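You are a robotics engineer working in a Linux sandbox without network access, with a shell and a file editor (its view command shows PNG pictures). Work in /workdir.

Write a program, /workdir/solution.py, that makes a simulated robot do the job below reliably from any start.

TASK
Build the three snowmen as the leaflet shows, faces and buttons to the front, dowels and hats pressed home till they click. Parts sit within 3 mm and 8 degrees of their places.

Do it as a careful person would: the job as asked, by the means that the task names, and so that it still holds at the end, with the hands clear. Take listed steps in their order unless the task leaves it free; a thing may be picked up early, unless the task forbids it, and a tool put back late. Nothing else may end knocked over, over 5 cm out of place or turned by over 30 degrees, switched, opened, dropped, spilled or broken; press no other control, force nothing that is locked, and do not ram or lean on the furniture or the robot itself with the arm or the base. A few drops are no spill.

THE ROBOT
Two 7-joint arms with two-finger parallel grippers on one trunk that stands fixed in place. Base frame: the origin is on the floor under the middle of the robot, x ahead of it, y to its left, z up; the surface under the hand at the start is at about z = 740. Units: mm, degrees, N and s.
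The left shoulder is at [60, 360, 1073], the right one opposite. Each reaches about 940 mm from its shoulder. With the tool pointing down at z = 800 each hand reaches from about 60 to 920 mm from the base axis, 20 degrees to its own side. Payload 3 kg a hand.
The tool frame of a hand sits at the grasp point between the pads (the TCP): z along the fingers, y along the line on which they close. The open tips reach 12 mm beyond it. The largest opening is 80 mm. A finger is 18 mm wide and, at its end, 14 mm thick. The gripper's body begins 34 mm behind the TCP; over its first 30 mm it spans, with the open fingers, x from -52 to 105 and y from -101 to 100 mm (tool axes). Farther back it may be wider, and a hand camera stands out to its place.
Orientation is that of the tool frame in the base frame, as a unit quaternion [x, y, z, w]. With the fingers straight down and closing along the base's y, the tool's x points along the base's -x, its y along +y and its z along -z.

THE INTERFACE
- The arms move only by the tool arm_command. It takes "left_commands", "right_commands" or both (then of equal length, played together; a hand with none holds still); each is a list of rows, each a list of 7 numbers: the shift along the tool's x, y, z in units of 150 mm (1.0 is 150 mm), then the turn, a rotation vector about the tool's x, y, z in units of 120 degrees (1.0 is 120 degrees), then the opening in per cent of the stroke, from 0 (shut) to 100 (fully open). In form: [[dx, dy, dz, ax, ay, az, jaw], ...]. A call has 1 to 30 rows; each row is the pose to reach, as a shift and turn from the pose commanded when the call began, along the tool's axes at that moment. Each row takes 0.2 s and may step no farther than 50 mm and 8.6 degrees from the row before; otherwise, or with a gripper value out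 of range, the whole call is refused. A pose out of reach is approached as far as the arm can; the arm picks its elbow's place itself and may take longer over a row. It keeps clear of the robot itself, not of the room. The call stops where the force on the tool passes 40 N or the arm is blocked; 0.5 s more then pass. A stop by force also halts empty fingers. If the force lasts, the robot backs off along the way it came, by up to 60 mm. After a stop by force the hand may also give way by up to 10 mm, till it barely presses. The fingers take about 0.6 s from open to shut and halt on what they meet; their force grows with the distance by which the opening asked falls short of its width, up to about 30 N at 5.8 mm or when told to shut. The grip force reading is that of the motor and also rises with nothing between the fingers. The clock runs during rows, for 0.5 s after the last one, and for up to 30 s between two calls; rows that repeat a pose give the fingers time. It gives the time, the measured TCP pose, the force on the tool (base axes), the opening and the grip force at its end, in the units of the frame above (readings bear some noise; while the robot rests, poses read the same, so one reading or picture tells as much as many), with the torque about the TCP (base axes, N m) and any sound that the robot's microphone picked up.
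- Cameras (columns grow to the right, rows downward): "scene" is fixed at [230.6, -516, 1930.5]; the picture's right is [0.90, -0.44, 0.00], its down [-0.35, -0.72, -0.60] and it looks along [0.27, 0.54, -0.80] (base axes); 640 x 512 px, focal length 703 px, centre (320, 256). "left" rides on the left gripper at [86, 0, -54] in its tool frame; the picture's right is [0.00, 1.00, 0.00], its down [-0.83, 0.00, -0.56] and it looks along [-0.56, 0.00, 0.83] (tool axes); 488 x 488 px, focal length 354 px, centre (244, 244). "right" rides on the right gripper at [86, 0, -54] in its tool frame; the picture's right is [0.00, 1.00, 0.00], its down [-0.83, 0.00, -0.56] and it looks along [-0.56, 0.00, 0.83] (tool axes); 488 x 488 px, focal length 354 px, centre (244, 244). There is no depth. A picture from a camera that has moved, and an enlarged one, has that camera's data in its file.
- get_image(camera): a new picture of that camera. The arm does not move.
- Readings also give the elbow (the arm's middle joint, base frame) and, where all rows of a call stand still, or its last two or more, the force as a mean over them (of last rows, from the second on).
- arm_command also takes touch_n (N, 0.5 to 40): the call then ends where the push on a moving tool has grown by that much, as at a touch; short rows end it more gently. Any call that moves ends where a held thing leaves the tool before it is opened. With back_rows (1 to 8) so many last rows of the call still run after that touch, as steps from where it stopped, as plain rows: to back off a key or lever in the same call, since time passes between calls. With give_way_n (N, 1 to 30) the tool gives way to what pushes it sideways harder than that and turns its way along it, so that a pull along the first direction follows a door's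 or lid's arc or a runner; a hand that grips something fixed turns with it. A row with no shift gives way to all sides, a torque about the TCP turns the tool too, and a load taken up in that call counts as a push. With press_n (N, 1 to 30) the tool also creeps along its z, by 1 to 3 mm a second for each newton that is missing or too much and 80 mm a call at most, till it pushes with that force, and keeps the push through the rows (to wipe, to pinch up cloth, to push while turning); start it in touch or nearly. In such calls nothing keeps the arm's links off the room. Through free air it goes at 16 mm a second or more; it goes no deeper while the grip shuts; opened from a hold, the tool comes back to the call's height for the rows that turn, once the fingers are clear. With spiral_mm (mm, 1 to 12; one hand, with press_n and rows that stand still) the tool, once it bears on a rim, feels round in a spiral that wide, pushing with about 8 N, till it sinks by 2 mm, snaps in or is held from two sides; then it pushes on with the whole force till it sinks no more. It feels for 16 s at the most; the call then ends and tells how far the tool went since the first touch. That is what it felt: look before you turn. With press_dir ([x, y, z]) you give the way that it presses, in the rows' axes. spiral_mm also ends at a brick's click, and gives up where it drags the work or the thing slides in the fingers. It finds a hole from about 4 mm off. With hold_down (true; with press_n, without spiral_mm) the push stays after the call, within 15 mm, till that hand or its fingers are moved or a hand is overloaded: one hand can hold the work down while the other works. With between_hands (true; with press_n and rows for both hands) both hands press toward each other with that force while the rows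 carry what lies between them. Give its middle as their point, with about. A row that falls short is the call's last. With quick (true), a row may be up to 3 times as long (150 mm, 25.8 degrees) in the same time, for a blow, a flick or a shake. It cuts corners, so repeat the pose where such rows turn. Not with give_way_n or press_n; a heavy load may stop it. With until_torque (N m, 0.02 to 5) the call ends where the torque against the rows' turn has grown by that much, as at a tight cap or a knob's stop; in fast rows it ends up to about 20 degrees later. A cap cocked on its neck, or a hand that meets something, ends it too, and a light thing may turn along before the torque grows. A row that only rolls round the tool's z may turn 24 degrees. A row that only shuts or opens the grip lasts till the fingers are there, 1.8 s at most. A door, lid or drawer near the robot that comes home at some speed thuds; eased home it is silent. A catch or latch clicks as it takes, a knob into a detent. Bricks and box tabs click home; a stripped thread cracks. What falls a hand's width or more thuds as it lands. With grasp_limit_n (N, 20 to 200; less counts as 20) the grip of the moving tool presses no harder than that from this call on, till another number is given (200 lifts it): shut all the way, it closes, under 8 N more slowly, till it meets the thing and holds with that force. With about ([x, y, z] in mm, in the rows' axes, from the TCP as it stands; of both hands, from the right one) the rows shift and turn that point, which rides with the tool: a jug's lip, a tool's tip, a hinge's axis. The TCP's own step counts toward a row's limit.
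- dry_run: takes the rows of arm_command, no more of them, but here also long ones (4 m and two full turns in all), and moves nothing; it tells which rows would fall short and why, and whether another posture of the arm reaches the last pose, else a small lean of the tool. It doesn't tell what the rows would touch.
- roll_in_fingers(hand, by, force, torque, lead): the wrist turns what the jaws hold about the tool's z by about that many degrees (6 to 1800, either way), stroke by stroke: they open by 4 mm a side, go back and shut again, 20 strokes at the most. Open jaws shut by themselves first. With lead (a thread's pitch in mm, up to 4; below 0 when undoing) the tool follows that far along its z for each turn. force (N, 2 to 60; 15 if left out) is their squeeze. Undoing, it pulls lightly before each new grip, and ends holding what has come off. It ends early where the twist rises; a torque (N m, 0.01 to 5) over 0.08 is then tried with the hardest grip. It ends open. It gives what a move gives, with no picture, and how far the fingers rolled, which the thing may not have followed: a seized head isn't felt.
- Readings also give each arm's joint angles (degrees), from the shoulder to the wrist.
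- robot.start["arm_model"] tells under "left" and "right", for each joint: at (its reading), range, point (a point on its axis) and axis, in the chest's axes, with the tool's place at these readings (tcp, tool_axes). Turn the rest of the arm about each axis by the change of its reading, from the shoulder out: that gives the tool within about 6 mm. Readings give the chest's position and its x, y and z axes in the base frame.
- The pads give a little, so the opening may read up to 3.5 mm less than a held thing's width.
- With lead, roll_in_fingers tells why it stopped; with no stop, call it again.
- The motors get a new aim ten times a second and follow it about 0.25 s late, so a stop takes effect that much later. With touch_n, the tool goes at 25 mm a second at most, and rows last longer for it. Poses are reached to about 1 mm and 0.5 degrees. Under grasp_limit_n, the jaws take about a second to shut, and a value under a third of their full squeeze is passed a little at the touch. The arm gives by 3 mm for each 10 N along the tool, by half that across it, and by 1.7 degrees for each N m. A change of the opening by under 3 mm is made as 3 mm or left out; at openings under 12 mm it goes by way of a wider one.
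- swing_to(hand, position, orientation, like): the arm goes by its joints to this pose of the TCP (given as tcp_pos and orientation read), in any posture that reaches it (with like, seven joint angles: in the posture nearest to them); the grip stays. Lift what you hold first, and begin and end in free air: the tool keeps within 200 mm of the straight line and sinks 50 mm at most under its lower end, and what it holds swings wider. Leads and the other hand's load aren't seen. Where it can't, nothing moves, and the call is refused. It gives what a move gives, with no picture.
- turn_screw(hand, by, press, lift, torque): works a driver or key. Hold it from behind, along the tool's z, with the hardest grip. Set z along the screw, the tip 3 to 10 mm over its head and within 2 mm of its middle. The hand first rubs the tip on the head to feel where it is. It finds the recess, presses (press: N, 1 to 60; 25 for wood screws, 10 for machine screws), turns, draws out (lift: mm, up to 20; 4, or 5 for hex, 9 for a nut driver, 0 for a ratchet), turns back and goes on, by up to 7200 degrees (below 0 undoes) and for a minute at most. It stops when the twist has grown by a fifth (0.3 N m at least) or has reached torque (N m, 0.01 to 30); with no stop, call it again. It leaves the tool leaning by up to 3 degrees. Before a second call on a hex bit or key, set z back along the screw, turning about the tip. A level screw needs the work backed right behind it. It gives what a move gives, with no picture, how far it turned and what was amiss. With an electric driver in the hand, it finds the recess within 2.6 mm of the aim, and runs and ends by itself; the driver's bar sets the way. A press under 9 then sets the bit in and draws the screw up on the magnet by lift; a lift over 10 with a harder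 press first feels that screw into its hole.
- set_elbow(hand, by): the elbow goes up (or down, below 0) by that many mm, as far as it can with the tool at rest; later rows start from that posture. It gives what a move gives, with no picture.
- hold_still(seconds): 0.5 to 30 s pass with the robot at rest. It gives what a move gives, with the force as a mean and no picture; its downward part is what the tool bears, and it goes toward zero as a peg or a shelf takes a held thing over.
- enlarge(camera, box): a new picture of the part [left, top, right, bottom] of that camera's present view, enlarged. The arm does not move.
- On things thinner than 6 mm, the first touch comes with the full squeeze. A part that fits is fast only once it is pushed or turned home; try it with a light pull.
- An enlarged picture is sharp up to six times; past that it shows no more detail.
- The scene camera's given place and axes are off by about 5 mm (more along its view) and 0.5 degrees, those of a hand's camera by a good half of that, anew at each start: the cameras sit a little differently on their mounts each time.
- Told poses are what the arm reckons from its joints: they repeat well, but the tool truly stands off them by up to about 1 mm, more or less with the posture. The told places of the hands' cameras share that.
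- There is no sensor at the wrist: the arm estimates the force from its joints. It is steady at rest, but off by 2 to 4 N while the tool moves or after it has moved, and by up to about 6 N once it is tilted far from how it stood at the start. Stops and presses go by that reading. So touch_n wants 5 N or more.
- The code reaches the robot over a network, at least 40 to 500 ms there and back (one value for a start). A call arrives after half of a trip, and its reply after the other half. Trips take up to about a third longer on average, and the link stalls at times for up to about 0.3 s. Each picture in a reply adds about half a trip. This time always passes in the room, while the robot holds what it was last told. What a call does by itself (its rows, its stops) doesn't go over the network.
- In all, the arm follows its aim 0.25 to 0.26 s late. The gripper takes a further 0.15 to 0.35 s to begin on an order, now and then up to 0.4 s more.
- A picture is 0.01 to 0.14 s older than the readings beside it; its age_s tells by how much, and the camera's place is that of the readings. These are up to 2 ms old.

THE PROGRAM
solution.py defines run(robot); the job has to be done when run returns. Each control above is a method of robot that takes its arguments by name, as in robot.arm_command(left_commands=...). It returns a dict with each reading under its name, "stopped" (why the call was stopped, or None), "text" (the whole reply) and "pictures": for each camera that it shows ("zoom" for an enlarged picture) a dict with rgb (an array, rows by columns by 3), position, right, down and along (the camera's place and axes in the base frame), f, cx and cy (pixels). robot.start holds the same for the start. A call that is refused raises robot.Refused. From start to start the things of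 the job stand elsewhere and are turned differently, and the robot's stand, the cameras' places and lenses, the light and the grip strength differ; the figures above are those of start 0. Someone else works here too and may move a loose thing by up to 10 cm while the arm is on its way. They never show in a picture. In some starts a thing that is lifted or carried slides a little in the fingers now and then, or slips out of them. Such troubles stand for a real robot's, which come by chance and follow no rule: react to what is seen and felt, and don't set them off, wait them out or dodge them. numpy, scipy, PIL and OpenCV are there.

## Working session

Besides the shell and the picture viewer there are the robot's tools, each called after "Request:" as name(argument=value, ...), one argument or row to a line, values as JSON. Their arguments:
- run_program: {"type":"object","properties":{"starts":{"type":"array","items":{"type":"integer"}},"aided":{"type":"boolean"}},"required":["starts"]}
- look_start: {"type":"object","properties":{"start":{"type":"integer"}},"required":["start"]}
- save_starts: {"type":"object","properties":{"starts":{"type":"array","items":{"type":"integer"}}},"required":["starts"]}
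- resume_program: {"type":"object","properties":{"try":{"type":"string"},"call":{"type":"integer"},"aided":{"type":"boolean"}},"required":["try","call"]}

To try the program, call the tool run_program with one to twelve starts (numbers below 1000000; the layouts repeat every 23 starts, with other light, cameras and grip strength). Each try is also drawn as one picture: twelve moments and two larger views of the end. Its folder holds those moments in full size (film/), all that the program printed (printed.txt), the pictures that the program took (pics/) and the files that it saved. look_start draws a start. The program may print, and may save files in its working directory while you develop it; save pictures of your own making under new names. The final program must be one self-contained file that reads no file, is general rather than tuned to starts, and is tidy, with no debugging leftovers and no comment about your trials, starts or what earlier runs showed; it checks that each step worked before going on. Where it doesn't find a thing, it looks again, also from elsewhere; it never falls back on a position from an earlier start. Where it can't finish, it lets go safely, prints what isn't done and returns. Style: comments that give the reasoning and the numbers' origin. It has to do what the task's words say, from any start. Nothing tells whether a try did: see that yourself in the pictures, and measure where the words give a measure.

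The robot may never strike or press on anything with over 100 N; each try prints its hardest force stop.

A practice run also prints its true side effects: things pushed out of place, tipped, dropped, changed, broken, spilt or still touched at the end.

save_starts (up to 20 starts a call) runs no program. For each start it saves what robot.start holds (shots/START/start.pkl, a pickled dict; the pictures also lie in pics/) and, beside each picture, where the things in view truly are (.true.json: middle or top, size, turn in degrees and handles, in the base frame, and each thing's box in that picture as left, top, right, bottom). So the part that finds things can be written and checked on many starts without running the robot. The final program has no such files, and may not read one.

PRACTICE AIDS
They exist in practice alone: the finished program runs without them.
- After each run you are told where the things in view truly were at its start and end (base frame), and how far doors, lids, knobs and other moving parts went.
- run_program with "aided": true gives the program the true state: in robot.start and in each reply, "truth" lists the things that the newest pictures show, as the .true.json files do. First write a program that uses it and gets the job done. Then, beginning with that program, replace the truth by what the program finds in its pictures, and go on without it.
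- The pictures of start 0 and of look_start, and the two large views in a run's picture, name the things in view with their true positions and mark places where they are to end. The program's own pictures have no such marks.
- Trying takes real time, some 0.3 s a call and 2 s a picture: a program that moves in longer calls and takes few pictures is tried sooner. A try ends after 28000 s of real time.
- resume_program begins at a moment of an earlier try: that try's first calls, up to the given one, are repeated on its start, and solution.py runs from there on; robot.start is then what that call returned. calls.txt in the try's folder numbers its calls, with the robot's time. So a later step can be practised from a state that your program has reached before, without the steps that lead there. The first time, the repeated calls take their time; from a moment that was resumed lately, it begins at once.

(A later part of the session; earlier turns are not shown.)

```bash
cd /workdir; cat src/h_job.py
```

```text
# ---------------------------------------------------------------- the job

# Places (from the base) over which pictures are taken: first the usual ones, then the rest of the table.
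SURVEY = {'left': [(-70, 330), (170, 340), (90, 60)], 'right': [(70, -290)]}
SEARCH = [(-240, 380), (-240, 100), (-240, -170), (-200, -420), (0, 440), (290, 220), (40, -120), (230, -370)]
PARK = {'left': (400, 480, 1050), 'right': (480, -300, 1050)}     # before each shoulder, out of the other arm's way
ALL_ROUND = np.arange(0, 360, 15)


class Job:
    def __init__(self, robot):
        self.robot, self.bench = robot, Bench()
        self.arms = left, right = Arm(robot, 'left', self.bench), Arm(robot, 'right', self.bench)
        left.other, right.other = right, left
        self.focus = np.zeros(3)        # where the part in question was last known to be

    # ---- arms

    def park(self, arm):
        place = np.array([PARK[arm.side]], float)
        if np.linalg.norm(arm.p - place) > 10:
            (q,), (cost,) = arm.postures(place, hand_axes([180], [0]))
            if np.isinf(cost):
                raise Trouble(f'the {arm.side} arm cannot park')
            arm.swing(q)

    def arms_for(self, point):
        """The arms, the better one for that place first. Both reach the base and what lies just right of it."""
        return self.arms if self.bench.local(point)[1] > -140 else self.arms[::-1]

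    def face(self, point, azimuths, elevations, distances, arms=None, size=10.0, skip=(), toll=None):
        """Brings a camera to look at the point from one of these sides, with a free view of `size` mm round it."""
        bench = self.bench
        for arm in arms or self.arms_for(point):
            self.park(arm.other)
            p, R = arm.camera_poses(point, *grid(azimuths, elevations, distances))
            sight = p + R @ CAMERA_PLACE - point
            runs = np.arange(size + 8, 150, 12)
            cone = np.concatenate([point + unit(sight)[:, None] * runs[:, None],
                                   np.broadcast_to(size * (1 - runs / 220)[:, None], (len(p), len(runs), 1))], axis=2)
            hidden = -np.minimum(bench.room(cone, OBSTACLES), between(cone, bench.balls(skip)))
            cost = np.maximum(hidden, 0) / 2 + (toll(unit(sight)) if toll else 0)
            cost[~arm.reaches(p, R) | (bench.hand_room(p, R, WIDEST) < 14)] = np.inf
            best = np.argsort(cost)[:min(100, np.isfinite(cost).sum())]
            q, seconds = arm.postures(p[best], R[best])
            if np.isfinite(seconds).any():
                arm.swing(q[(cost[best] + seconds).argmin()])
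                return arm
        raise Trouble('no place for the camera')

    # ---- getting to know the bench

    def locate_base(self):
        """The rings in a start picture; where the arms hide them, both hands step to the right till they show."""
        pictures = self.robot.start['pictures']
        for _ in range(3):
            for view in [arm.seen(pictures[arm.side]) for arm in self.arms] + [View(pictures['scene'])]:
                found = find_base(view)
                if found:
                    self.bench.origin, self.bench.axes = found
                    return
            for arm in self.arms[::-1]:
                arm.line(arm.p - 130 * Y)
            pictures = {name: self.robot.get_image(camera=name)['pictures'][name] for name in pictures}
        raise Trouble('the base is not to be seen')

    def calibrate(self, arm):
        """Pictures of the rings from above, from both sides and from near by show how the camera is mounted."""
        views, spread = [], np.array([-20, 0, 20])
        for azimuth, elevation, distance in (0, 82, 380), (90, 60, 270), (0, 56, 200), (-90, 60, 270), (0, 40, 300), (0, 75, 230):
            middle = self.bench.point(0, 0, BASE_TOP)
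            try:
                self.face(middle, azimuth + spread, elevation + spread / 4, [distance], [arm],
                          toll=lambda sight: angle(-sight, direction(azimuth, -elevation)) / 8)
            except Trouble:
                continue
            views.append(arm.view(middle, 115 if views else 170))
            if len(views) == 1:
                self.bench.origin, self.bench.axes = find_base(views[0]) or (self.bench.origin, self.bench.axes)
            result = len(views) >= 4 and calibrate(views, self.bench)
            if result:
                arm.mount, self.bench.origin, self.bench.axes = result
                return
        raise Trouble(f'the {arm.side} camera does not see the rings well enough')

    def survey(self, spot, distance=370):
        point = self.bench.point(*spot, TABLE_TOP + 10)
        arm = self.face(point, ALL_ROUND[::2], (66, 76, 86), [distance], toll=lambda sight: 12 * (1 - sight[:, 2]))
        observe(self.bench, arm.view())

    # ---- finding a part

    def candidates(self, shape, tolerance):
        """The part itself, or else the unnamed ones of its sort and about its size, the likeliest first."""
        things = [thing for thing in self.bench.things if thing.named and thing.shape is shape]
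        if things or shape.kind in ('dowel', 'scarf'):
            return things
        things = [thing for thing in self.bench.things if not thing.named and thing.shape.is_bead == shape.is_bead
                  and abs(thing.shape.radius - shape.radius) <= (tolerance if shape.is_bead else np.inf)]
        return sorted(things, key=lambda thing: (thing.examined, thing.moves, abs(thing.shape.radius - shape.radius)))

    def find(self, shape):
        """The part, seen from near by; or a bead that may be it, but has to be moved before it can be read."""
        spots = [spot for side in SURVEY.values() for spot in side] + SEARCH
        spots.sort(key=lambda spot: np.linalg.norm(self.bench.local(self.focus)[:2] - spot))
        spots = [tuple(self.bench.local(self.focus)[:2])] + spots
        for looks in range(45):
            things = self.candidates(shape, 2.1 if looks < 4 or spots else 20)
            if things and things[0].examined:
                self.focus = things[0].p
                return things[0]
            try:
                if things:
                    self.examine(things[0])
                elif spots:
                    self.survey(spots.pop(0), 320)
                else:
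                    break
            except Trouble as trouble:
                print(f'While looking for the {shape.name}: {trouble}')
        return None

    def examine(self, thing):
        thing.examined, self.focus = True, thing.p
        if thing.shape.is_bead:
            self.examine_bead(thing)
        elif thing.named and self.bench.engaged(thing):
            self.inspect(thing, self.arms)
        elif thing.pixel > 0.7 or not thing.named:
            # It is looked for anew, as a far picture may have mistaken it.
            arm = self.face(thing.p, ALL_ROUND, (42, 52), (170, 210), size=thing.shape.radius, skip=[thing])
            self.bench.things.remove(thing)
            observe(self.bench, arm.view())
            for seen in self.bench.things:
                if seen.shape.kind == thing.shape.kind and np.linalg.norm(seen.p - thing.p) < 30:
                    seen.examined, seen.moves = True, thing.moves

    def examine_bead(self, thing):
        """Walks the camera round a bead till its hole and its spots have shown what it is and how it lies."""
        bench, views = self.bench, []
        thing.oriented = False

        def toll(sight):
            """Toward the face if there is a hint of it, and away from the sides seen already."""
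            novelty = np.min([85 + 0 * sight[:, 0]] + [angle(sight, view.eye - thing.p) for view in views], axis=0)
            if thing.hint is None:
                return -novelty / 5 + 4 * sight[:, 2]
            return -np.minimum(novelty, 25) / 2 + angle(sight, thing.hint + 0.5 * Z) / 5

        while len(views) < 5 and not thing.oriented:
            arm = self.face(thing.p, ALL_ROUND, (30, 42, 60), (165, 220), size=thing.shape.radius, skip=[thing], toll=toll)
            views.append(arm.view(thing.p, thing.shape.radius + 18))
            views[-1].hide(bench.balls([thing]))
            thing.hint, thing.pixel = None, 0.4
            unnamed = [shape for shape in BEAD_SHAPES
                       if not any(other.named and other.shape is shape for other in bench.things)]
            if read_bead(bench, views, thing, unnamed) < 0.4:
                bench.things.remove(thing)
                observe(bench, arm.view())
                return

    # ---- carrying a part

    def grasp(self, arm, thing, plan):
        bench, R, rise = self.bench, plan.pick.R, plan.pick.rise * Z
        arm.swing(plan.pick.posture)
        observe(bench, arm.view())
        if thing not in bench.things:
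            raise Trouble('it is no longer where it was')
        p = thing.p - R @ plan.hold.p
        if bench.hand_room(p[None], R[None], plan.gap)[0] < -0.8:
            raise Trouble('something is in the way of the fingers')
        arm.line(p + rise, R, jaw=plan.gap)
        arm.feel(p, R, 8)
        landed = np.linalg.norm(arm.p - p) < 3
        if landed and thing.shape.is_soft:
            # A scarf's 9.5 mm hole squashes along with it, and has to stay wider than the dowel.
            # The fingers may overshoot on soft things; a second order brings them back.
            for jaw in plan.width + 2, 0.88 * plan.width, 0.88 * plan.width:
                arm.grip(jaw)
        elif landed:
            arm.grip(0)
        # The pads give, so the opening reads up to 3.5 mm less than a hard part's width.
        if not (landed and arm.squeeze > 1.2 and -5.5 < arm.width - plan.width < 3):
            thing.examined, thing.pixel = False, np.inf
            arm.grip(plan.gap)
            arm.line(p + rise, R, jaw=WIDEST)
            raise Trouble('the fingers did not close on it' if landed else 'the hand met something')
        # The fingers have drawn it to their middle.
        offset = (thing.p - arm.p) @ arm.R
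        offset[1] = plan.hold.p[1]
        arm.held, arm.hold = thing, (offset, arm.R.T @ thing.R if thing.shape.is_bead else plan.hold.R)
        arm.gripped, arm.pick = arm.width, plan.pick._replace(p=p)

    def lift(self, arm, rise):
        """Guarded, since a part that sticks on its dowel would take the light base with it."""
        top = arm.aim[0] + rise * Z
        arm.feel(top, force=9) if rise > HOVER else arm.line(top)
        if arm.has_lost() or arm.p[2] < top[2] - 5:
            raise Trouble('it did not come up with the hand')

    def approach(self, arm, destination, gap):
        """Carries the part to over its destination, by the hold it really has."""
        choice = destination(arm, arm.held, Holds(arm.hold[0][None], arm.hold[1][None], 0), gap).best()
        if np.isinf(choice.cost):
            raise Trouble('it cannot be put there as it is held')
        arm.swing(choice.posture)
        if arm.has_lost():
            raise Trouble('it has slipped out')
        return choice

    def gauge_hold(self, arm, view, play=0.9):
        """Measures how the part sits in the fingers. It may have slid down, and sideways by about `play` mm."""
        thing = arm.held
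        shape = thing.shape
        view.hide(self.bench.balls([thing]))

        def fitted(slack, up=Z, drop=0, tilt=0):
            return fit(shape.pieces, thing.p - drop * up, turn(arm.R[:, 1], tilt) @ thing.R, [view], 4.0,
                       slack, align(Z, up), tilt_slack=0.01 if shape.is_bead else 4)

        # One picture shows distance badly, so the hold is trusted unless a slid one fits clearly better.
        best = fitted([0.6 if play else 0.2] * 3)
        if play:
            up_at_pick = arm.R @ arm.pick.R[2]
            ups = [Z, up_at_pick] if angle(up_at_pick, Z) > 15 else [Z]
            starts = product(ups, (0, 6, -6), [0] if shape.is_bead or best.support > 0.6 else (-14, -7, 0, 7, 14))
            slid = max((fitted((play, play, 6), *start) for start in starts), key=lambda result: result.support)
            best = slid if slid.support > best.support + 0.1 else best
        if best.support < 0.3:
            return
        R = best.R
        if shape.is_bead:
            axis, clear = find_hole([view], best.p, shape.radius, R[:, 2], 16)
            # The grasp itself is truer than this measure, unless the bead has turned by some degrees.
            if clear > 0.5 and angle(axis, R[:, 2]) > 3:
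                R = align(R[:, 2], axis) @ R
        thing.p, thing.R = best.p, R
        arm.hold = (thing.p - arm.p) @ arm.R, arm.R.T @ R


    def release(self, arm, gap, rise):
        thing, arm.held = arm.held, None
        arm.line(arm.p, jaw=gap)        # aiming where it is takes the push off before the fingers open
        arm.line(arm.aim[0] + rise * Z, jaw=WIDEST)
        return thing

    def set_down(self, arm, gap):
        thing = arm.held
        choice = self.approach(arm, on_the_table, gap)
        p, R = thing.p - choice.rise * Z, thing.R
        self.gauge_hold(arm, arm.view())
        p[2] = self.bench.ground(p) + thing.shape.stand(R)
        arm.feel(*arm.holding(p - 0.7 * Z, R))
        thing.p, self.focus = np.append(thing.p[:2], p[2]), p
        self.release(arm, gap, choice.rise)
        thing.hint = thing.R[:, 0] if thing.oriented else None
        thing.examined, thing.pixel, thing.moves = False, np.inf, thing.moves + 1

    # ---- building

    def sight_guide(self, arm, play):
        """Measures the part in the fingers and what it goes onto in one picture, so that the camera's errors cancel.

        Returns the mouth of the socket or the tip of the dowel, and the direction of the way in.
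        """
        bench, thing = self.bench, arm.held
        colour = thing.shape.colour
        view = arm.view()
        self.gauge_hold(arm, view, play)
        if thing.shape.kind == 'dowel':
            arm.line(*arm.holding(bench.socket(colour) + (10 - thing.shape.low) * Z, upright(thing.R)))
            view = arm.view(bench.socket(colour) + 5 * Z, 24)
            self.gauge_hold(arm, view, 0)
            view.hide(bench.balls())
            ring = find_socket(view, colour, bench.socket(colour))
            if ring.support < 0.4:
                raise Trouble('its socket is not to be seen')
            return ring.p, Z
        # The scarf has the tip's colour and lies behind it, so the two are measured as one.
        stack = bench.stack(colour)
        dowel, pieces = stack[0], stack[0].shape.pieces[1:]
        if thing.shape.kind == 'head':
            pieces = pieces + [piece.raised(stack[-1].p[2] - dowel.p[2]) for piece in stack[-1].shape.pieces]
        view.hide(bench.balls([dowel, stack[-1]] if thing.shape.kind == 'head' else [dowel]))
        result = fit(pieces, dowel.p, dowel.R, [view], 4.0, (0.4, 0.4, 0.5), tilt_slack=play, pivot=dowel.shape.low)
        if view.match(pieces, result.p, result.R)[1] < 0.5:
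            raise Trouble('its dowel is not to be seen')
        dowel.p, dowel.R = result.p, result.R
        return dowel.p + dowel.shape.high * dowel.R[:, 2], dowel.R[:, 2]

    def enter(self, arm, gap):
        """Brings the held part onto its dowel, or the dowel into its socket."""
        thing = arm.held
        shape, (seat, front) = thing.shape, self.bench.seat(thing.shape)
        # Dowels and hats go in by 7 mm before they bind; the others go deeper than a misjudged hold could feign.
        depth = 6 if shape.clicks else 13
        for play in 0.9, 2.0, 4.0:
            choice = self.approach(arm, on_its_seat, gap)
            mouth, axis = self.sight_guide(arm, play)
            R = align(Z, axis) @ (front if shape.is_bead else upright(thing.R))
            entry = mouth - shape.low * axis
            arm.line(*arm.holding(entry + max(thing.p[2] - entry[2], 5) * axis, R))
            arm.feel(*arm.holding(entry - depth * axis, R), pace=2)
            if arm.has_lost():
                raise Trouble('it has slipped out')
            if shape.is_soft:
                self.gauge_hold(arm, arm.view())        # it would slide in the light grip before a touch is felt
            if self.bench.engaged(thing, depth - 4):
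                return
            # It stands on the rim: up again, and a new look.
            arm.line(*arm.holding(entry + (seat[2] + choice.rise - entry[2]) * Z, R))
        raise Trouble('it does not go in')

    def settle(self, arm, gap):
        """Takes an engaged part down to its seat and lets go. Returns whether it was heard to click.

        A dowel has 2 degrees of play in its socket and stays as it is pushed, so each part sets it upright anew.
        """
        thing = arm.held
        shape, (seat, front) = thing.shape, self.bench.seat(thing.shape)
        R, clicked = front if shape.is_bead else upright(thing.R), False

        def centre():
            arm.line(*arm.holding(np.append(seat[:2], thing.p[2]), R))

        if shape.clicks:
            centre()
            # The arm yields 0.6 mm for each newton, so a press has to aim well beyond the seat. The second
            # one goes so far that the palm takes over if a dowel slides in the fingers.
            for beyond, force in (20, 20), (45 if shape.kind == 'dowel' else 25, 30):
                clicked = 'snap' in arm.line(*arm.holding(seat - beyond * Z, R), pace=2, touch_n=force)['text']
                if clicked or arm.has_lost():
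                    break
            centre()
        else:
            arm.feel(*arm.holding(seat - 1.5 * Z, R), force=8, pace=5)
            if thing.p[2] > seat[2] + 3:
                arm.line(*arm.holding(seat - 6 * Z, R), pace=5, touch_n=16)
        self.release(arm, gap, rise_from(self.bench, shape, seat) + max(0, seat[2] - thing.p[2]))
        thing.p, thing.R, self.focus = seat, R, seat
        for dowel in self.bench.stack(shape.colour)[:1]:
            dowel.p, dowel.R = self.bench.seat(dowel.shape)
        return clicked

    def inspect(self, thing, arms):
        """Looks whether a part is on its snowman, and how it sits. Returns what is amiss, if anything."""
        bench, shape = self.bench, thing.shape
        (seat, front), stack = bench.seat(shape), [thing] + bench.stack(shape.colour)
        # From some 35 degrees above its front, a part stands against the board and not against the white leaflet.
        arm = self.face(seat, (-20, 0, 20), (25, 35, 45), (170, 220, 280), arms, shape.radius, stack,
                        toll=lambda sight: angle(sight, front[:, 0] + 0.7 * Z) / 6)
        # A scarf may hang anywhere up to the dowel's tip, and askew.
        heights = range(0, 50 if shape.is_soft else 15, 7)
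        view = arm.view(seat + heights[-1] / 2 * Z, shape.radius + 16 + heights[-1] / 2)
        view.hide(bench.balls(stack))
        fits = [fit(shape.pieces, seat + up * Z, upright(thing.R), [view], 4.0, (0.7, 0.7, 5), pivot=shape.low,
                    tilt_slack=0.01 if shape.is_bead else 3 + up / 4) for up in heights]
        alike = [view.match(shape.pieces, result.p, result.R)[1] for result in fits]
        best = int(np.argmax([result.support + share - up / 150 for result, share, up in zip(fits, alike, heights)]))
        if alike[best] < 0.55 or fits[best].support < 0.25:
            bench.things.remove(thing)
            return 'it is not on its snowman'
        thing.p, thing.R = fits[best].p, fits[best].R
        thing.named = thing.oriented = thing.examined = True
        high, turned = thing.p[2] - seat[2], 0.0
        if shape.is_bead:
            # A head's cheeks merge with the scarf and the dowel's tip.
            materials = ('black', 'orange') if shape.kind == 'head' else (shape.colour,)
            score, _, thing.R = read_marks([centred(view, thing)], thing, [shape], (Z, -Z), materials)[0]
            thing.oriented = thing.examined = score > 0.3
            turned = np.linalg.norm(turn_between(thing.R, front)) if thing.oriented else 180
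            # Beads slide freely, so one that seems a little high is only misjudged.
            if high < 5:
                thing.p, high = seat, 0.0
        # Well within what the task allows, to leave room for the error of this measure.
        if high > 2.2 or turned > 5:
            return f'it sits {high:.1f} mm high and {turned:.0f} degrees turned'
        return None

    def lean_of(self, hat, arms):
        """How far (mm) a hat is off its socket's axis, seen from above; the parts below it are off by less."""
        seat, stack = self.bench.seat(hat.shape)[0], [hat] + self.bench.stack(hat.shape.colour)
        arm = self.face(seat, ALL_ROUND, (70, 78, 86), (170, 220), arms, skip=stack, toll=lambda sight: 60 * (1 - sight[:, 2]))
        view = arm.view(seat, hat.shape.radius + 10)
        view.hide(self.bench.balls(stack))
        result = fit(hat.shape.pieces, seat, np.eye(3), [view], 5.0, (5, 5, 0.5))
        if result.support > 0.4:
            hat.p = result.p
        return np.linalg.norm((hat.p - seat)[:2])

    def advance(self, thing):
        """One grasp: the part goes to its seat, or to the table to be taken better."""
        bench, shape = self.bench, thing.shape
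        for arm in self.arms_for(thing.p):
            self.park(arm.other)
            plan = plan_move(arm, thing)
            if plan:
                break
        else:
            thing.examined, thing.pixel, thing.moves = False, np.inf, thing.moves + 1
            self.survey(bench.local(thing.p)[:2], 240)
            raise Trouble('no grasp is free')
        # What is on its dowel already and only sits high or a little turned is put right where it is.
        seat, front = bench.seat(shape)
        turned = np.linalg.norm(turn_between(thing.R, front)) if shape.is_bead else 0
        in_place = bench.engaged(thing) and thing.oriented and turned < 40
        self.grasp(arm, thing, plan)
        if not in_place:
            self.lift(arm, plan.pick.rise)
            if plan.destination is on_the_table:
                return self.set_down(arm, plan.gap)
            self.enter(arm, plan.gap)
        elif shape.is_bead:
            # Raised a little, it doesn't turn the bead below it.
            arm.line(arm.aim[0] + 3 * Z)
            arm.line(*arm.holding(thing.p, front))
        clicked, arms = self.settle(arm, plan.gap), [arm, arm.other]
        amiss = None if clicked else self.inspect(thing, arms)
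        # What should click and hasn't gets a second press, even if it looks to be home.
        if amiss or shape.clicks and not clicked and not in_place:
            raise Trouble(amiss or 'it has not clicked')
        if shape.kind == 'hat' and self.lean_of(thing, arms) > 2.0 + 0.5 * in_place:
            raise Trouble('the snowman leans')
        thing.built = True

    def put_back(self, arm, gap):
        """Takes the part back the way it came."""
        arm.swing(arm.pick.posture)
        arm.feel(arm.pick.p, arm.pick.R)
        self.release(arm, gap, arm.pick.rise)

    def empty_hand(self, arm):
        """After a trouble: notes it if the part has slipped out, and else sets it down."""
        thing, gap = arm.held, arm.gripped + 12
        for way_out in self.set_down, self.put_back, None:
            arm.read(self.robot.hold_still(seconds=1))
            thing.examined, thing.pixel, self.focus = False, np.inf, thing.p
            lost = arm.has_lost()
            if lost or self.bench.engaged(thing) or not way_out:
                if not lost:
                    arm.feel(arm.p - (thing.p[2] - self.bench.ground(thing.p) - thing.shape.stand(thing.R)) * Z)
                self.bench.things.remove(self.release(arm, gap, HOVER))
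                return
            try:
                return way_out(arm, gap)
            except Trouble as trouble:
                print(f'While setting down the {thing.shape.name}: {trouble}')

    def build(self, shape):
        """Returns whether the part has come to its seat."""
        troubled = False
        for _ in range(12):
            try:
                if troubled and not any(thing.named and thing.shape is shape for thing in self.bench.things):
                    # A part that has gone missing may have dropped onto its dowel.
                    thing = Thing(shape, *self.bench.seat(shape))
                    self.bench.things.append(thing)
                    thing.built = not self.inspect(thing, self.arms) and not shape.clicks
                thing, troubled = self.find(shape), False
                if not thing:
                    print(f'The {shape.name} is not to be found.')
                    return False
                if not thing.built:
                    self.advance(thing)
                if thing.built:
                    return True
            except Trouble as trouble:
                print(f'The {shape.name}: {trouble}')
                troubled = True
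                for arm in self.arms:
                    if arm.held:
                        self.empty_hand(arm)
        return False

    def work(self, to_do):
        self.locate_base()
        for arm in self.arms:
            self.calibrate(arm)
            for spot in SURVEY[arm.side]:
                self.survey(spot)
        for shape in list(to_do):
            # Nothing goes onto a snowman that lacks a lower part.
            if next(other for other in to_do if other.colour == shape.colour) is shape and self.build(shape):
                to_do.remove(shape)
        for arm in self.arms:
            self.park(arm)


def run(robot):
    to_do = list(SHAPES.values())
    try:
        Job(robot).work(to_do)
    except Trouble as trouble:
        print(f'Stopped: {trouble}')
    print('Not done: ' + ', '.join(shape.name for shape in to_do) if to_do else 'All three snowmen are built.')
```

```bash
cd /workdir; cat src/e_find.py
```

```text
# ---------------------------------------------------------------- finding the base and the parts

def find_base(view):
    """Origin and axes of the base, from three painted rings in a row at the right distances; or None."""
    spots = []
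    for colour in COLOURS:
        places = [(view.at_height(blob.mean(axis=0), BASE_TOP), len(blob)) for blob in view.blobs(colour)]
        spots.append([place for place, area in places if 100 < area * view.pixel(place) ** 2 < 700])
    found, least = None, 7.0
    for red, green, blue in product(*spots):
        origin, along = (red + blue) / 2 * (1, 1, 0), unit(red - blue)
        expected = origin + BASE_TOP * Z + np.outer(list(SOCKET_ALONG.values()), along)
        error = np.linalg.norm(expected - (red, green, blue), axis=1).max()
        if error < least:
            found, least = (origin, np.column_stack([np.cross(along, Z), along, Z])), error
    return found


def find_socket(view, colour, near, reach=4.0):
    return fit(disc(colour, SOCKET_RING), near, np.eye(3), [view], reach, slack=(20, 20, 0.01), swell_slack=0.5)


def calibrate(views, bench):
    """A camera's mount error, and the base's pose with it, from the rings in pictures from several sides."""
    seen = []
    for view in views:
        origin, axes = find_base(view) or (bench.origin, bench.axes)
        for colour, along in SOCKET_ALONG.items():
            ring = find_socket(view, colour, origin + along * axes[:, 1] + BASE_TOP * Z)
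            if ring.support > 0.7 and view.shows(ring.p + circle(SOCKET_RING, 8)).all():
                seen.append((view, along, view.project(ring.p)))
    if len(seen) < 9:
        return None

    def misses(x):
        """In units of what is to be expected: 0.3 mm for a ring, and the mount's and the table's given errors."""
        out = [x[:3] / (3, 3, 6), x[3:6] / 0.35, [(x[8] - BASE_TOP) / 0.7]]
        for view, along, uv in seen:
            view.remount(x[:6])
            ring = x[6:9] + along * direction(90 + x[9], 0)
            out.append((view.project(ring) - uv) * view.pixel(ring) / 0.3)
        return np.concatenate(out)

    heading = np.degrees(np.arctan2(bench.axes[1, 0], bench.axes[0, 0]))
    x = least_squares(misses, np.r_[np.zeros(6), bench.point(0, 0, BASE_TOP), heading], loss='soft_l1', f_scale=2).x
    return x[:6], x[6:9] * (1, 1, 0), turn(Z, x[9])


def open_table(view, bench):
    """Pixels that show the table, and no furniture, robot or known part."""
    columns, rows = np.meshgrid(*(np.arange(1.5, size, 4) for size in view.size))
    uv = np.stack([columns, rows], axis=-1)
    rays, ground = view.ray(uv), view.at_height(uv, TABLE_TOP + 10)
    free = bench.on_table(ground) & (rays[..., 2] < -0.3)
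    for box in OBSTACLES:
        if box.middle[2] + box.half[2] > RACK_TOP:
            entry = box.entry(bench.local(view.eye), rays @ bench.axes, grown=6)
            free &= entry > np.linalg.norm(ground - view.eye, axis=-1)
    free = cv2.resize(free.astype(np.uint8), view.size.tolist(), interpolation=cv2.INTER_NEAREST)
    balls = bench.balls() + (0, 0, 0, 2.5)
    view.discs(free, balls, np.zeros(len(balls)))
    for thing in bench.things:
        view.paint(free, thing.p + thing.shape.points @ thing.R.T, 0)
    return (free > 0) & (view.robot == 0)


def resting(bench, view, uv, stand):
    """Where an origin seen at that pixel is, if it stands so high over a surface; one place for each surface."""
    places = []
    for top in sorted({box.middle[2] + box.half[2] for box in SURFACES}):
        place = view.at_height(uv, top + stand)
        if bench.on_table(place) and bench.ground(place) <= top and (bench.ground(place + circle(7, 6)) == top).any():
            places.append(place)
    return places


def size_up(bench, views, p, radius, reach):
    """The bead whose size suits a round outline near p, with its place on the surface under it."""
    uv, found = views[0].project(p), []
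    for shape in sorted(BEAD_SHAPES, key=lambda shape: abs(shape.radius - radius))[:1]:
        for place in resting(bench, views[0], uv, 0.93 * shape.radius):
            for _ in range(2):
                result = fit(shape.pieces, place, np.eye(3), views, reach, (20, 20, 1.5), swell_slack=5)
                measured = shape.radius + result.swell
                before, shape = shape, min(BEAD_SHAPES, key=lambda shape: abs(shape.radius - measured))
                place = views[0].at_height(views[0].project(result.p), place[2] + shape.radius - before.radius)
            found.append((result.support, shape, result.p))
    return max(found, key=lambda entry: entry[0], default=(0, None, None))


def discover_beads(bench, view, free):
    white = ((view.share['white'] > 0.5) & free).astype(np.uint8)
    filled = np.zeros_like(white)
    cv2.drawContours(filled, cv2.findContours(cv2.morphologyEx(white, cv2.MORPH_OPEN, np.ones((5, 5))),
                                              cv2.RETR_EXTERNAL, cv2.CHAIN_APPROX_SIMPLE)[0], -1, 1, -1)
    depth = cv2.distanceTransform(filled, cv2.DIST_L2, 5)
    for _ in range(14):
        _, pixels, _, uv = cv2.minMaxLoc(depth)
        if pixels < 5:
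            return
        cv2.circle(depth, uv, int(1.6 * pixels), 0, -1)
        place = view.at_height(uv, TABLE_TOP + 25)
        radius = pixels * view.pixel(place) * (view.ray(uv) @ view.axes[:, 2]) ** 0.3
        if radius > 6:
            support, shape, p = size_up(bench, [view], place, radius + 1, 6)
            if support > 0.5:
                shown, alike = view.match(shape.pieces, p, np.eye(3))
                if shown > 0.6 and alike > 0.6:
                    yield Thing(shape, p, np.eye(3))


def guesses(bench, view, material, blob):
    """Poses of hats, scarves and dowels that might show as this patch."""
    uv = blob.mean(axis=0)
    area = len(blob) * view.pixel(view.at_height(uv, BASE_TOP)) ** 2
    if material == 'black':
        shapes = [SHAPES['hat', colour] for colour in COLOURS] if area > 200 else []
        turns = [np.eye(3), turn(X, 180), *(turn(Z, np.arange(0, 360, 30)) @ turn(X, SHAPES['hat', 'green'].rests[1]))]
        poses = list(product(shapes, turns))
    elif area > 50:
        # Lying things lie along the patch; a scarf on its edge lies across it.
        flat = view.at_height(blob[::1 + len(blob) // 200], BASE_TOP)
        along = np.linalg.svd(flat - flat.mean(axis=0), full_matrices=False)[2][0]
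        scarf, dowel = SHAPES['scarf', material], SHAPES['dowel', material]
        poses = [(scarf, np.eye(3)), (scarf, align(Z, np.cross(Z, along))),
                 (dowel, align(Z, along)), (dowel, align(Z, -along))]
    else:
        poses = []
    for shape, R in poses:
        middle = R[:, 2] * (shape.low + shape.high) / 2 * (shape.kind == 'hat')
        for place in resting(bench, view, uv, shape.stand(R) + middle[2]):
            yield shape, place - middle, R


def refit(bench, thing, views, reach=4.0):
    """A fit with the freedom that the part has where it is: on its surface, or about a dowel's foot."""
    shape, flat = thing.shape, abs(thing.R[2, 2]) > 0.999
    if shape.kind == 'dowel' and thing.R[2, 2] > 0.95:
        play = 0.3 if thing.built else 1.5
        return fit(shape.pieces, thing.p, thing.R, views, reach, (play, play, 0.7), tilt_slack=2, pivot=shape.low)
    if bench.engaged(thing):
        return fit(shape.pieces, thing.p, thing.R, views, reach, (0.7, 0.7, 1.2))
    sink = thing.p[2] - bench.ground(thing.p) - shape.stand(thing.R)
    p, play = (thing.p - sink * Z, 0.4) if flat and thing.oriented and abs(sink) < 3 else (thing.p, 1.2)
    return fit(shape.pieces, p, thing.R, views, reach, (20, 20, play),
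               tilt_slack=0.01 if flat or shape.is_bead else 8, swell_slack=0.3 if thing.named else 1.0)


def likeliest(bench, view, options):
    """That of the guessed parts which the picture bears out best once it is fitted, if any."""
    options.sort(key=lambda thing: -view.match(thing.shape.pieces, thing.p, thing.R)[1] - (thing.R[2, 2] > 0.95))
    best, most = None, 0.0
    for thing in options[:8]:
        thing.p, thing.R, support, swell = refit(bench, thing, [view], 5)
        shown, alike = view.match(thing.shape.pieces, thing.p, thing.R)
        # Parts come upright; another pose has to fit clearly better.
        score = support + alike - abs(swell) / 4 + 0.15 * (thing.R[2, 2] > 0.95)
        if shown > 0.7 and support > 0.5 and alike > 0.55 and score > most:
            best, most = thing, score
    if best and best.shape.kind == 'hat':
        # Only the band tells whose hat it is; from above it hardly shows.
        pieces, labels, _ = view.draw(best.shape.pieces, best.p, best.R)
        band = view.share[best.shape.colour][labels == 1 + pieces.index(best.shape.pieces[1])]
        best.named = band.sum() > max(25, 0.4 * len(band))
    return best


def discover_standing_dowels(bench, view, _):
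    """Dowels stand in the rack's holes, or loose in a socket."""
    feet = [bench.point(RACK.middle[0], y, RACK_FLOOR) for y in RACK_HOLES]
    feet += [bench.socket(colour) - SOCKET_DEPTH / 2 * Z for colour in COLOURS]
    for colour in COLOURS:
        dowel = SHAPES['dowel', colour]
        tips = [(view.at_height(blob.mean(axis=0), foot[2] - dowel.low), foot)
                for blob in view.blobs(colour) for foot in feet]
        yield likeliest(bench, view, [Thing(dowel, tip, align(Z, tip - foot))
                                      for tip, foot in tips if np.linalg.norm((tip - foot)[:2]) < 14])


def discover_others(bench, view, free):
    rings = np.array([(*bench.socket(colour), SOCKET_RING + 3) for colour in COLOURS])
    unpainted = free.astype(np.uint8)
    view.discs(unpainted, rings, np.zeros(3))
    for material in ('black',) + COLOURS:
        for blob in view.blobs(material, unpainted > 0):
            yield likeliest(bench, view, [Thing(*guess) for guess in guesses(bench, view, material, blob)])


def observe(bench, view):
    """Brings the bench up to date with a whole picture: drops what is gone, and adds what is new."""
    certain = [thing for thing in bench.things if thing.built or thing.named and bench.engaged(thing)]
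    for thing in [thing for thing in bench.things if thing not in certain]:
        view.hide(bench.balls([thing]))
        shown, alike = view.match(thing.shape.pieces, thing.p, thing.R)
        pixel = view.pixel(thing.p)
        if shown < 0.6 or not in_sight(bench, view.eye, thing.p):
            continue
        result = refit(bench, thing, [view])
        moved = np.linalg.norm(result.p - thing.p) > 4 + 2 * max(pixel, min(thing.pixel, 2))
        if alike < 0.35 or moved and result.support > 0.5:
            bench.things.remove(thing)
        elif result.support > 0.5:
            certain.append(thing)
            if pixel < 1.3 * thing.pixel or np.linalg.norm(result.p - thing.p) > 2 + 2 * pixel:
                thing.p, thing.R, thing.pixel = result.p, result.R, pixel
    for discover in (discover_standing_dowels, discover_beads, discover_others):
        view.hide(bench.balls())
        for thing in filter(None, discover(bench, view, open_table(view, bench))):
            balls = thing.balls()[None]
            # Parts touch at most; one that would lie inside another, or in the furniture, is a false sighting.
            if min(between(balls, bench.balls())[0], bench.room(balls, OBSTACLES[1:])[0] + 6) > -4:
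                twin = [other for other in bench.things if other.shape is thing.shape and thing.named and other.named]
                if not any(other in certain or other.pixel < view.pixel(thing.p) / 2 for other in twin):
                    bench.things = [other for other in bench.things if other not in twin] + [thing]
                    thing.pixel = view.pixel(thing.p)
    for thing in bench.things:
        if not thing.oriented and thing.hint is None:
            view.hide(bench.balls([thing]))
            spots = [spot for colour in COLOURS + ('orange',) for spot in spots_on(view, thing, colour, 0.1)]
            thing.hint = unit(np.mean(spots, axis=0)) if spots else None


def in_sight(bench, eye, point):
    """Whether no furniture stands between."""
    ray = unit(point - eye) @ bench.axes
    return all(box.entry(bench.local(eye), ray) > np.linalg.norm(point - eye) - 15 for box in OBSTACLES)


def patches_on(view, thing, material, border):
    """Middles (pixels) of the patches of a material on a bead, up to `border` mm beyond its outline."""
    inside = np.zeros_like(view.robot)
    view.paint(inside, thing.p + circle(thing.shape.radius + border, 32) @ align(Z, view.eye - thing.p).T, 1)
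    inside = (inside > 0) & (view.front > np.linalg.norm(thing.p - view.eye) - thing.shape.radius)
    least = 2.0 / view.pixel(thing.p) ** 2
    return np.array([blob.mean(axis=0) for blob in view.blobs(material, inside) if len(blob) > least]).reshape(-1, 2)


def spots_on(view, thing, material, least_facing):
    """Directions from a bead's middle to the spots of a material that face the camera."""
    rays = view.ray(patches_on(view, thing, material, 0.5))
    nearest = view.eye + rays * (rays @ (thing.p - view.eye))[:, None] - thing.p
    facing = np.sqrt(np.maximum(0, 1 - np.sum(nearest ** 2, axis=1) / thing.shape.radius ** 2))
    return (nearest / thing.shape.radius - facing[:, None] * rays)[facing > least_facing]


def find_hole(views, p, radius, axis=None, spread=8.0):
    """A bead's axis (either way along it) from the rim of its hole, and how clear the rim is (0 to 1)."""
    def clearness(axes, step):
        frames, scores = align(Z, axes), np.zeros((len(views), len(axes)))
        for score, view in zip(scores, views):
            ends = axes * np.sign(axes @ (view.eye - p))[:, None] * BEAD_FLAT * radius
            near = np.sum(unit(ends) * unit(view.eye - p - ends), axis=1) > 0.3
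            if near.any():
                offset = max(step, 0.8 * view.pixel(p))
                inner, outer = (p + ends[near, None] + circle(BEAD_MOUTH + side, 24) @ frames[near].transpose(0, 2, 1)
                                for side in (-offset, offset))
                uv = view.project(inner), view.project(outer)
                # The hole is darker than its flat rim; an eighth is a clear step. Buttons are dark but coloured.
                darker = np.clip((sample(view.light, uv[1]) - sample(view.light, uv[0])) / 0.12, -1, 1)
                plain = sample(view.share['white'], uv[1]) * sample(view.share['white'] + view.share['black'], uv[0])
                score[near] = np.mean(darker * plain * view.shows(outer), axis=1)
        return scores

    if axis is None:
        count = np.arange(3500)
        axes = direction(137.508 * count, np.degrees(np.arcsin(count / 3500)))
        axis, spread = axes[(np.maximum(clearness(axes, 0.9), 0) ** 2).sum(axis=0).argmax()], 3.0
    for spread, step in ((spread, 0.6), (spread / 5, 0.35)):
        axes = unit(np.column_stack([*grid(*[np.radians(np.linspace(-spread, spread, 15))] * 2), np.ones(225)]))
        axes = axes @ align(Z, axis).T
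        scores = clearness(axes, step)
        total = (np.maximum(scores, 0) ** 2).sum(axis=0)
        axis = unit(np.maximum(total - 0.9 * total.max(), 1e-9) @ axes)
    return axis, scores[:, total.argmax()].max()


def read_marks(views, thing, shapes, axes, materials=COLOURS + ('black', 'orange')):
    """Which of these beads, on which of these axes and how turned, puts its spots where the pictures have them.

    Returns (score, shape, orientation) for each bead and axis, the best first. A spot where it should be
    counts for up to one, and one that is missing or too many counts one against.
    """
    readings, p = [], thing.p
    for shape, axis in product(shapes, axes):
        R = align(Z, axis) @ turn(Z, np.arange(0, 360, 0.5))
        readings.append([np.zeros(len(R)), shape, R])
    for view in views:
        seen = {material: patches_on(view, thing, material, 13 if material == 'orange' else 2)
                for material in materials}
        plain = {colour: len(spots_on(view, thing, colour, 0.45)) * (colour in materials) for colour in COLOURS}
        for score, shape, R in readings:
            unexplained = sum(plain.values())
            for material, place in [mark for mark in shape.marks if mark[0] in materials]:
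                points = p + R @ place
                facing = np.sum(unit(points - p) * unit(view.eye - points), axis=1)
                weight = np.clip((facing + 0.3 * (material == 'orange') - 0.15) / 0.3, 0, 1) * view.shows(points)
                apart = cdist(view.project(points), seen[material]).min(axis=1, initial=1e4) * view.pixel(p)
                # A spot is found to about a millimetre, or to 4 degrees round a large bead.
                near = 1 / (1 + (apart / max(1.8, 0.1 * shape.radius)) ** 2)
                score += weight * (2 * near - 1)
                if plain.get(material):
                    unexplained = unexplained - (weight > 0) * (apart < 4)
            score -= np.maximum(unexplained, 0)
    return sorted(((score.max(), shape, R[score.argmax()]) for score, shape, R in readings), key=lambda entry: -entry[0])


def centred(view, thing):
    """The view, shifted so that the bead is just where it is believed to be; two postures differ by a millimetre."""
    slack_axes = align(Z, view.eye - thing.p)
    result = fit(thing.shape.pieces, thing.p, thing.R, [view], 3.0, (3, 3, 0.01), slack_axes, swell_slack=0.5)
    view = copy(view)
    view.eye = view.eye + (thing.p - result.p) * (result.support > 0.4)
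    return view


def read_bead(bench, views, thing, shapes):
    """Places, names and orients a bead from close pictures, as far as they allow. Returns the outline's support."""
    if thing.named:
        thing.p, _, support, _ = refit(bench, thing, views)
    else:
        support, shape, p = size_up(bench, views, thing.p, thing.shape.radius, 4)
        thing.shape, thing.p = (shape, p) if shape else (thing.shape, thing.p)
    shifted = [centred(view, thing) for view in views]
    axis, clear = find_hole(shifted, thing.p, thing.shape.radius)
    if support < 0.4 or clear < 0.3:
        return support
    # A bead that is nearly upright stands on a flat end, so exactly upright.
    axis = Z if abs(axis[2]) > 0.97 else axis * np.sign(axis[2])
    thing.R = align(Z, axis)
    shapes = [thing.shape] if thing.named else [shape for shape in shapes if abs(shape.radius - thing.shape.radius) < 2.6]
    readings = read_marks(shifted, thing, shapes, (axis, -axis))
    if readings and readings[0][0] > 0:
        (score, shape, R), rival = readings[0], readings[1][0]
        thing.hint = R[:, 0]
        # Spots seen at the bead's limb are placed badly, and don't tell top from bottom.
        if min(angle(R[:, 0], view.eye - thing.p) for view in views) < 62 and score > max(0.45, rival + 0.6):
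            thing.shape, thing.R, thing.named, thing.oriented = shape, R, True, True
            thing.p = refit(bench, thing, views).p
    return support
```

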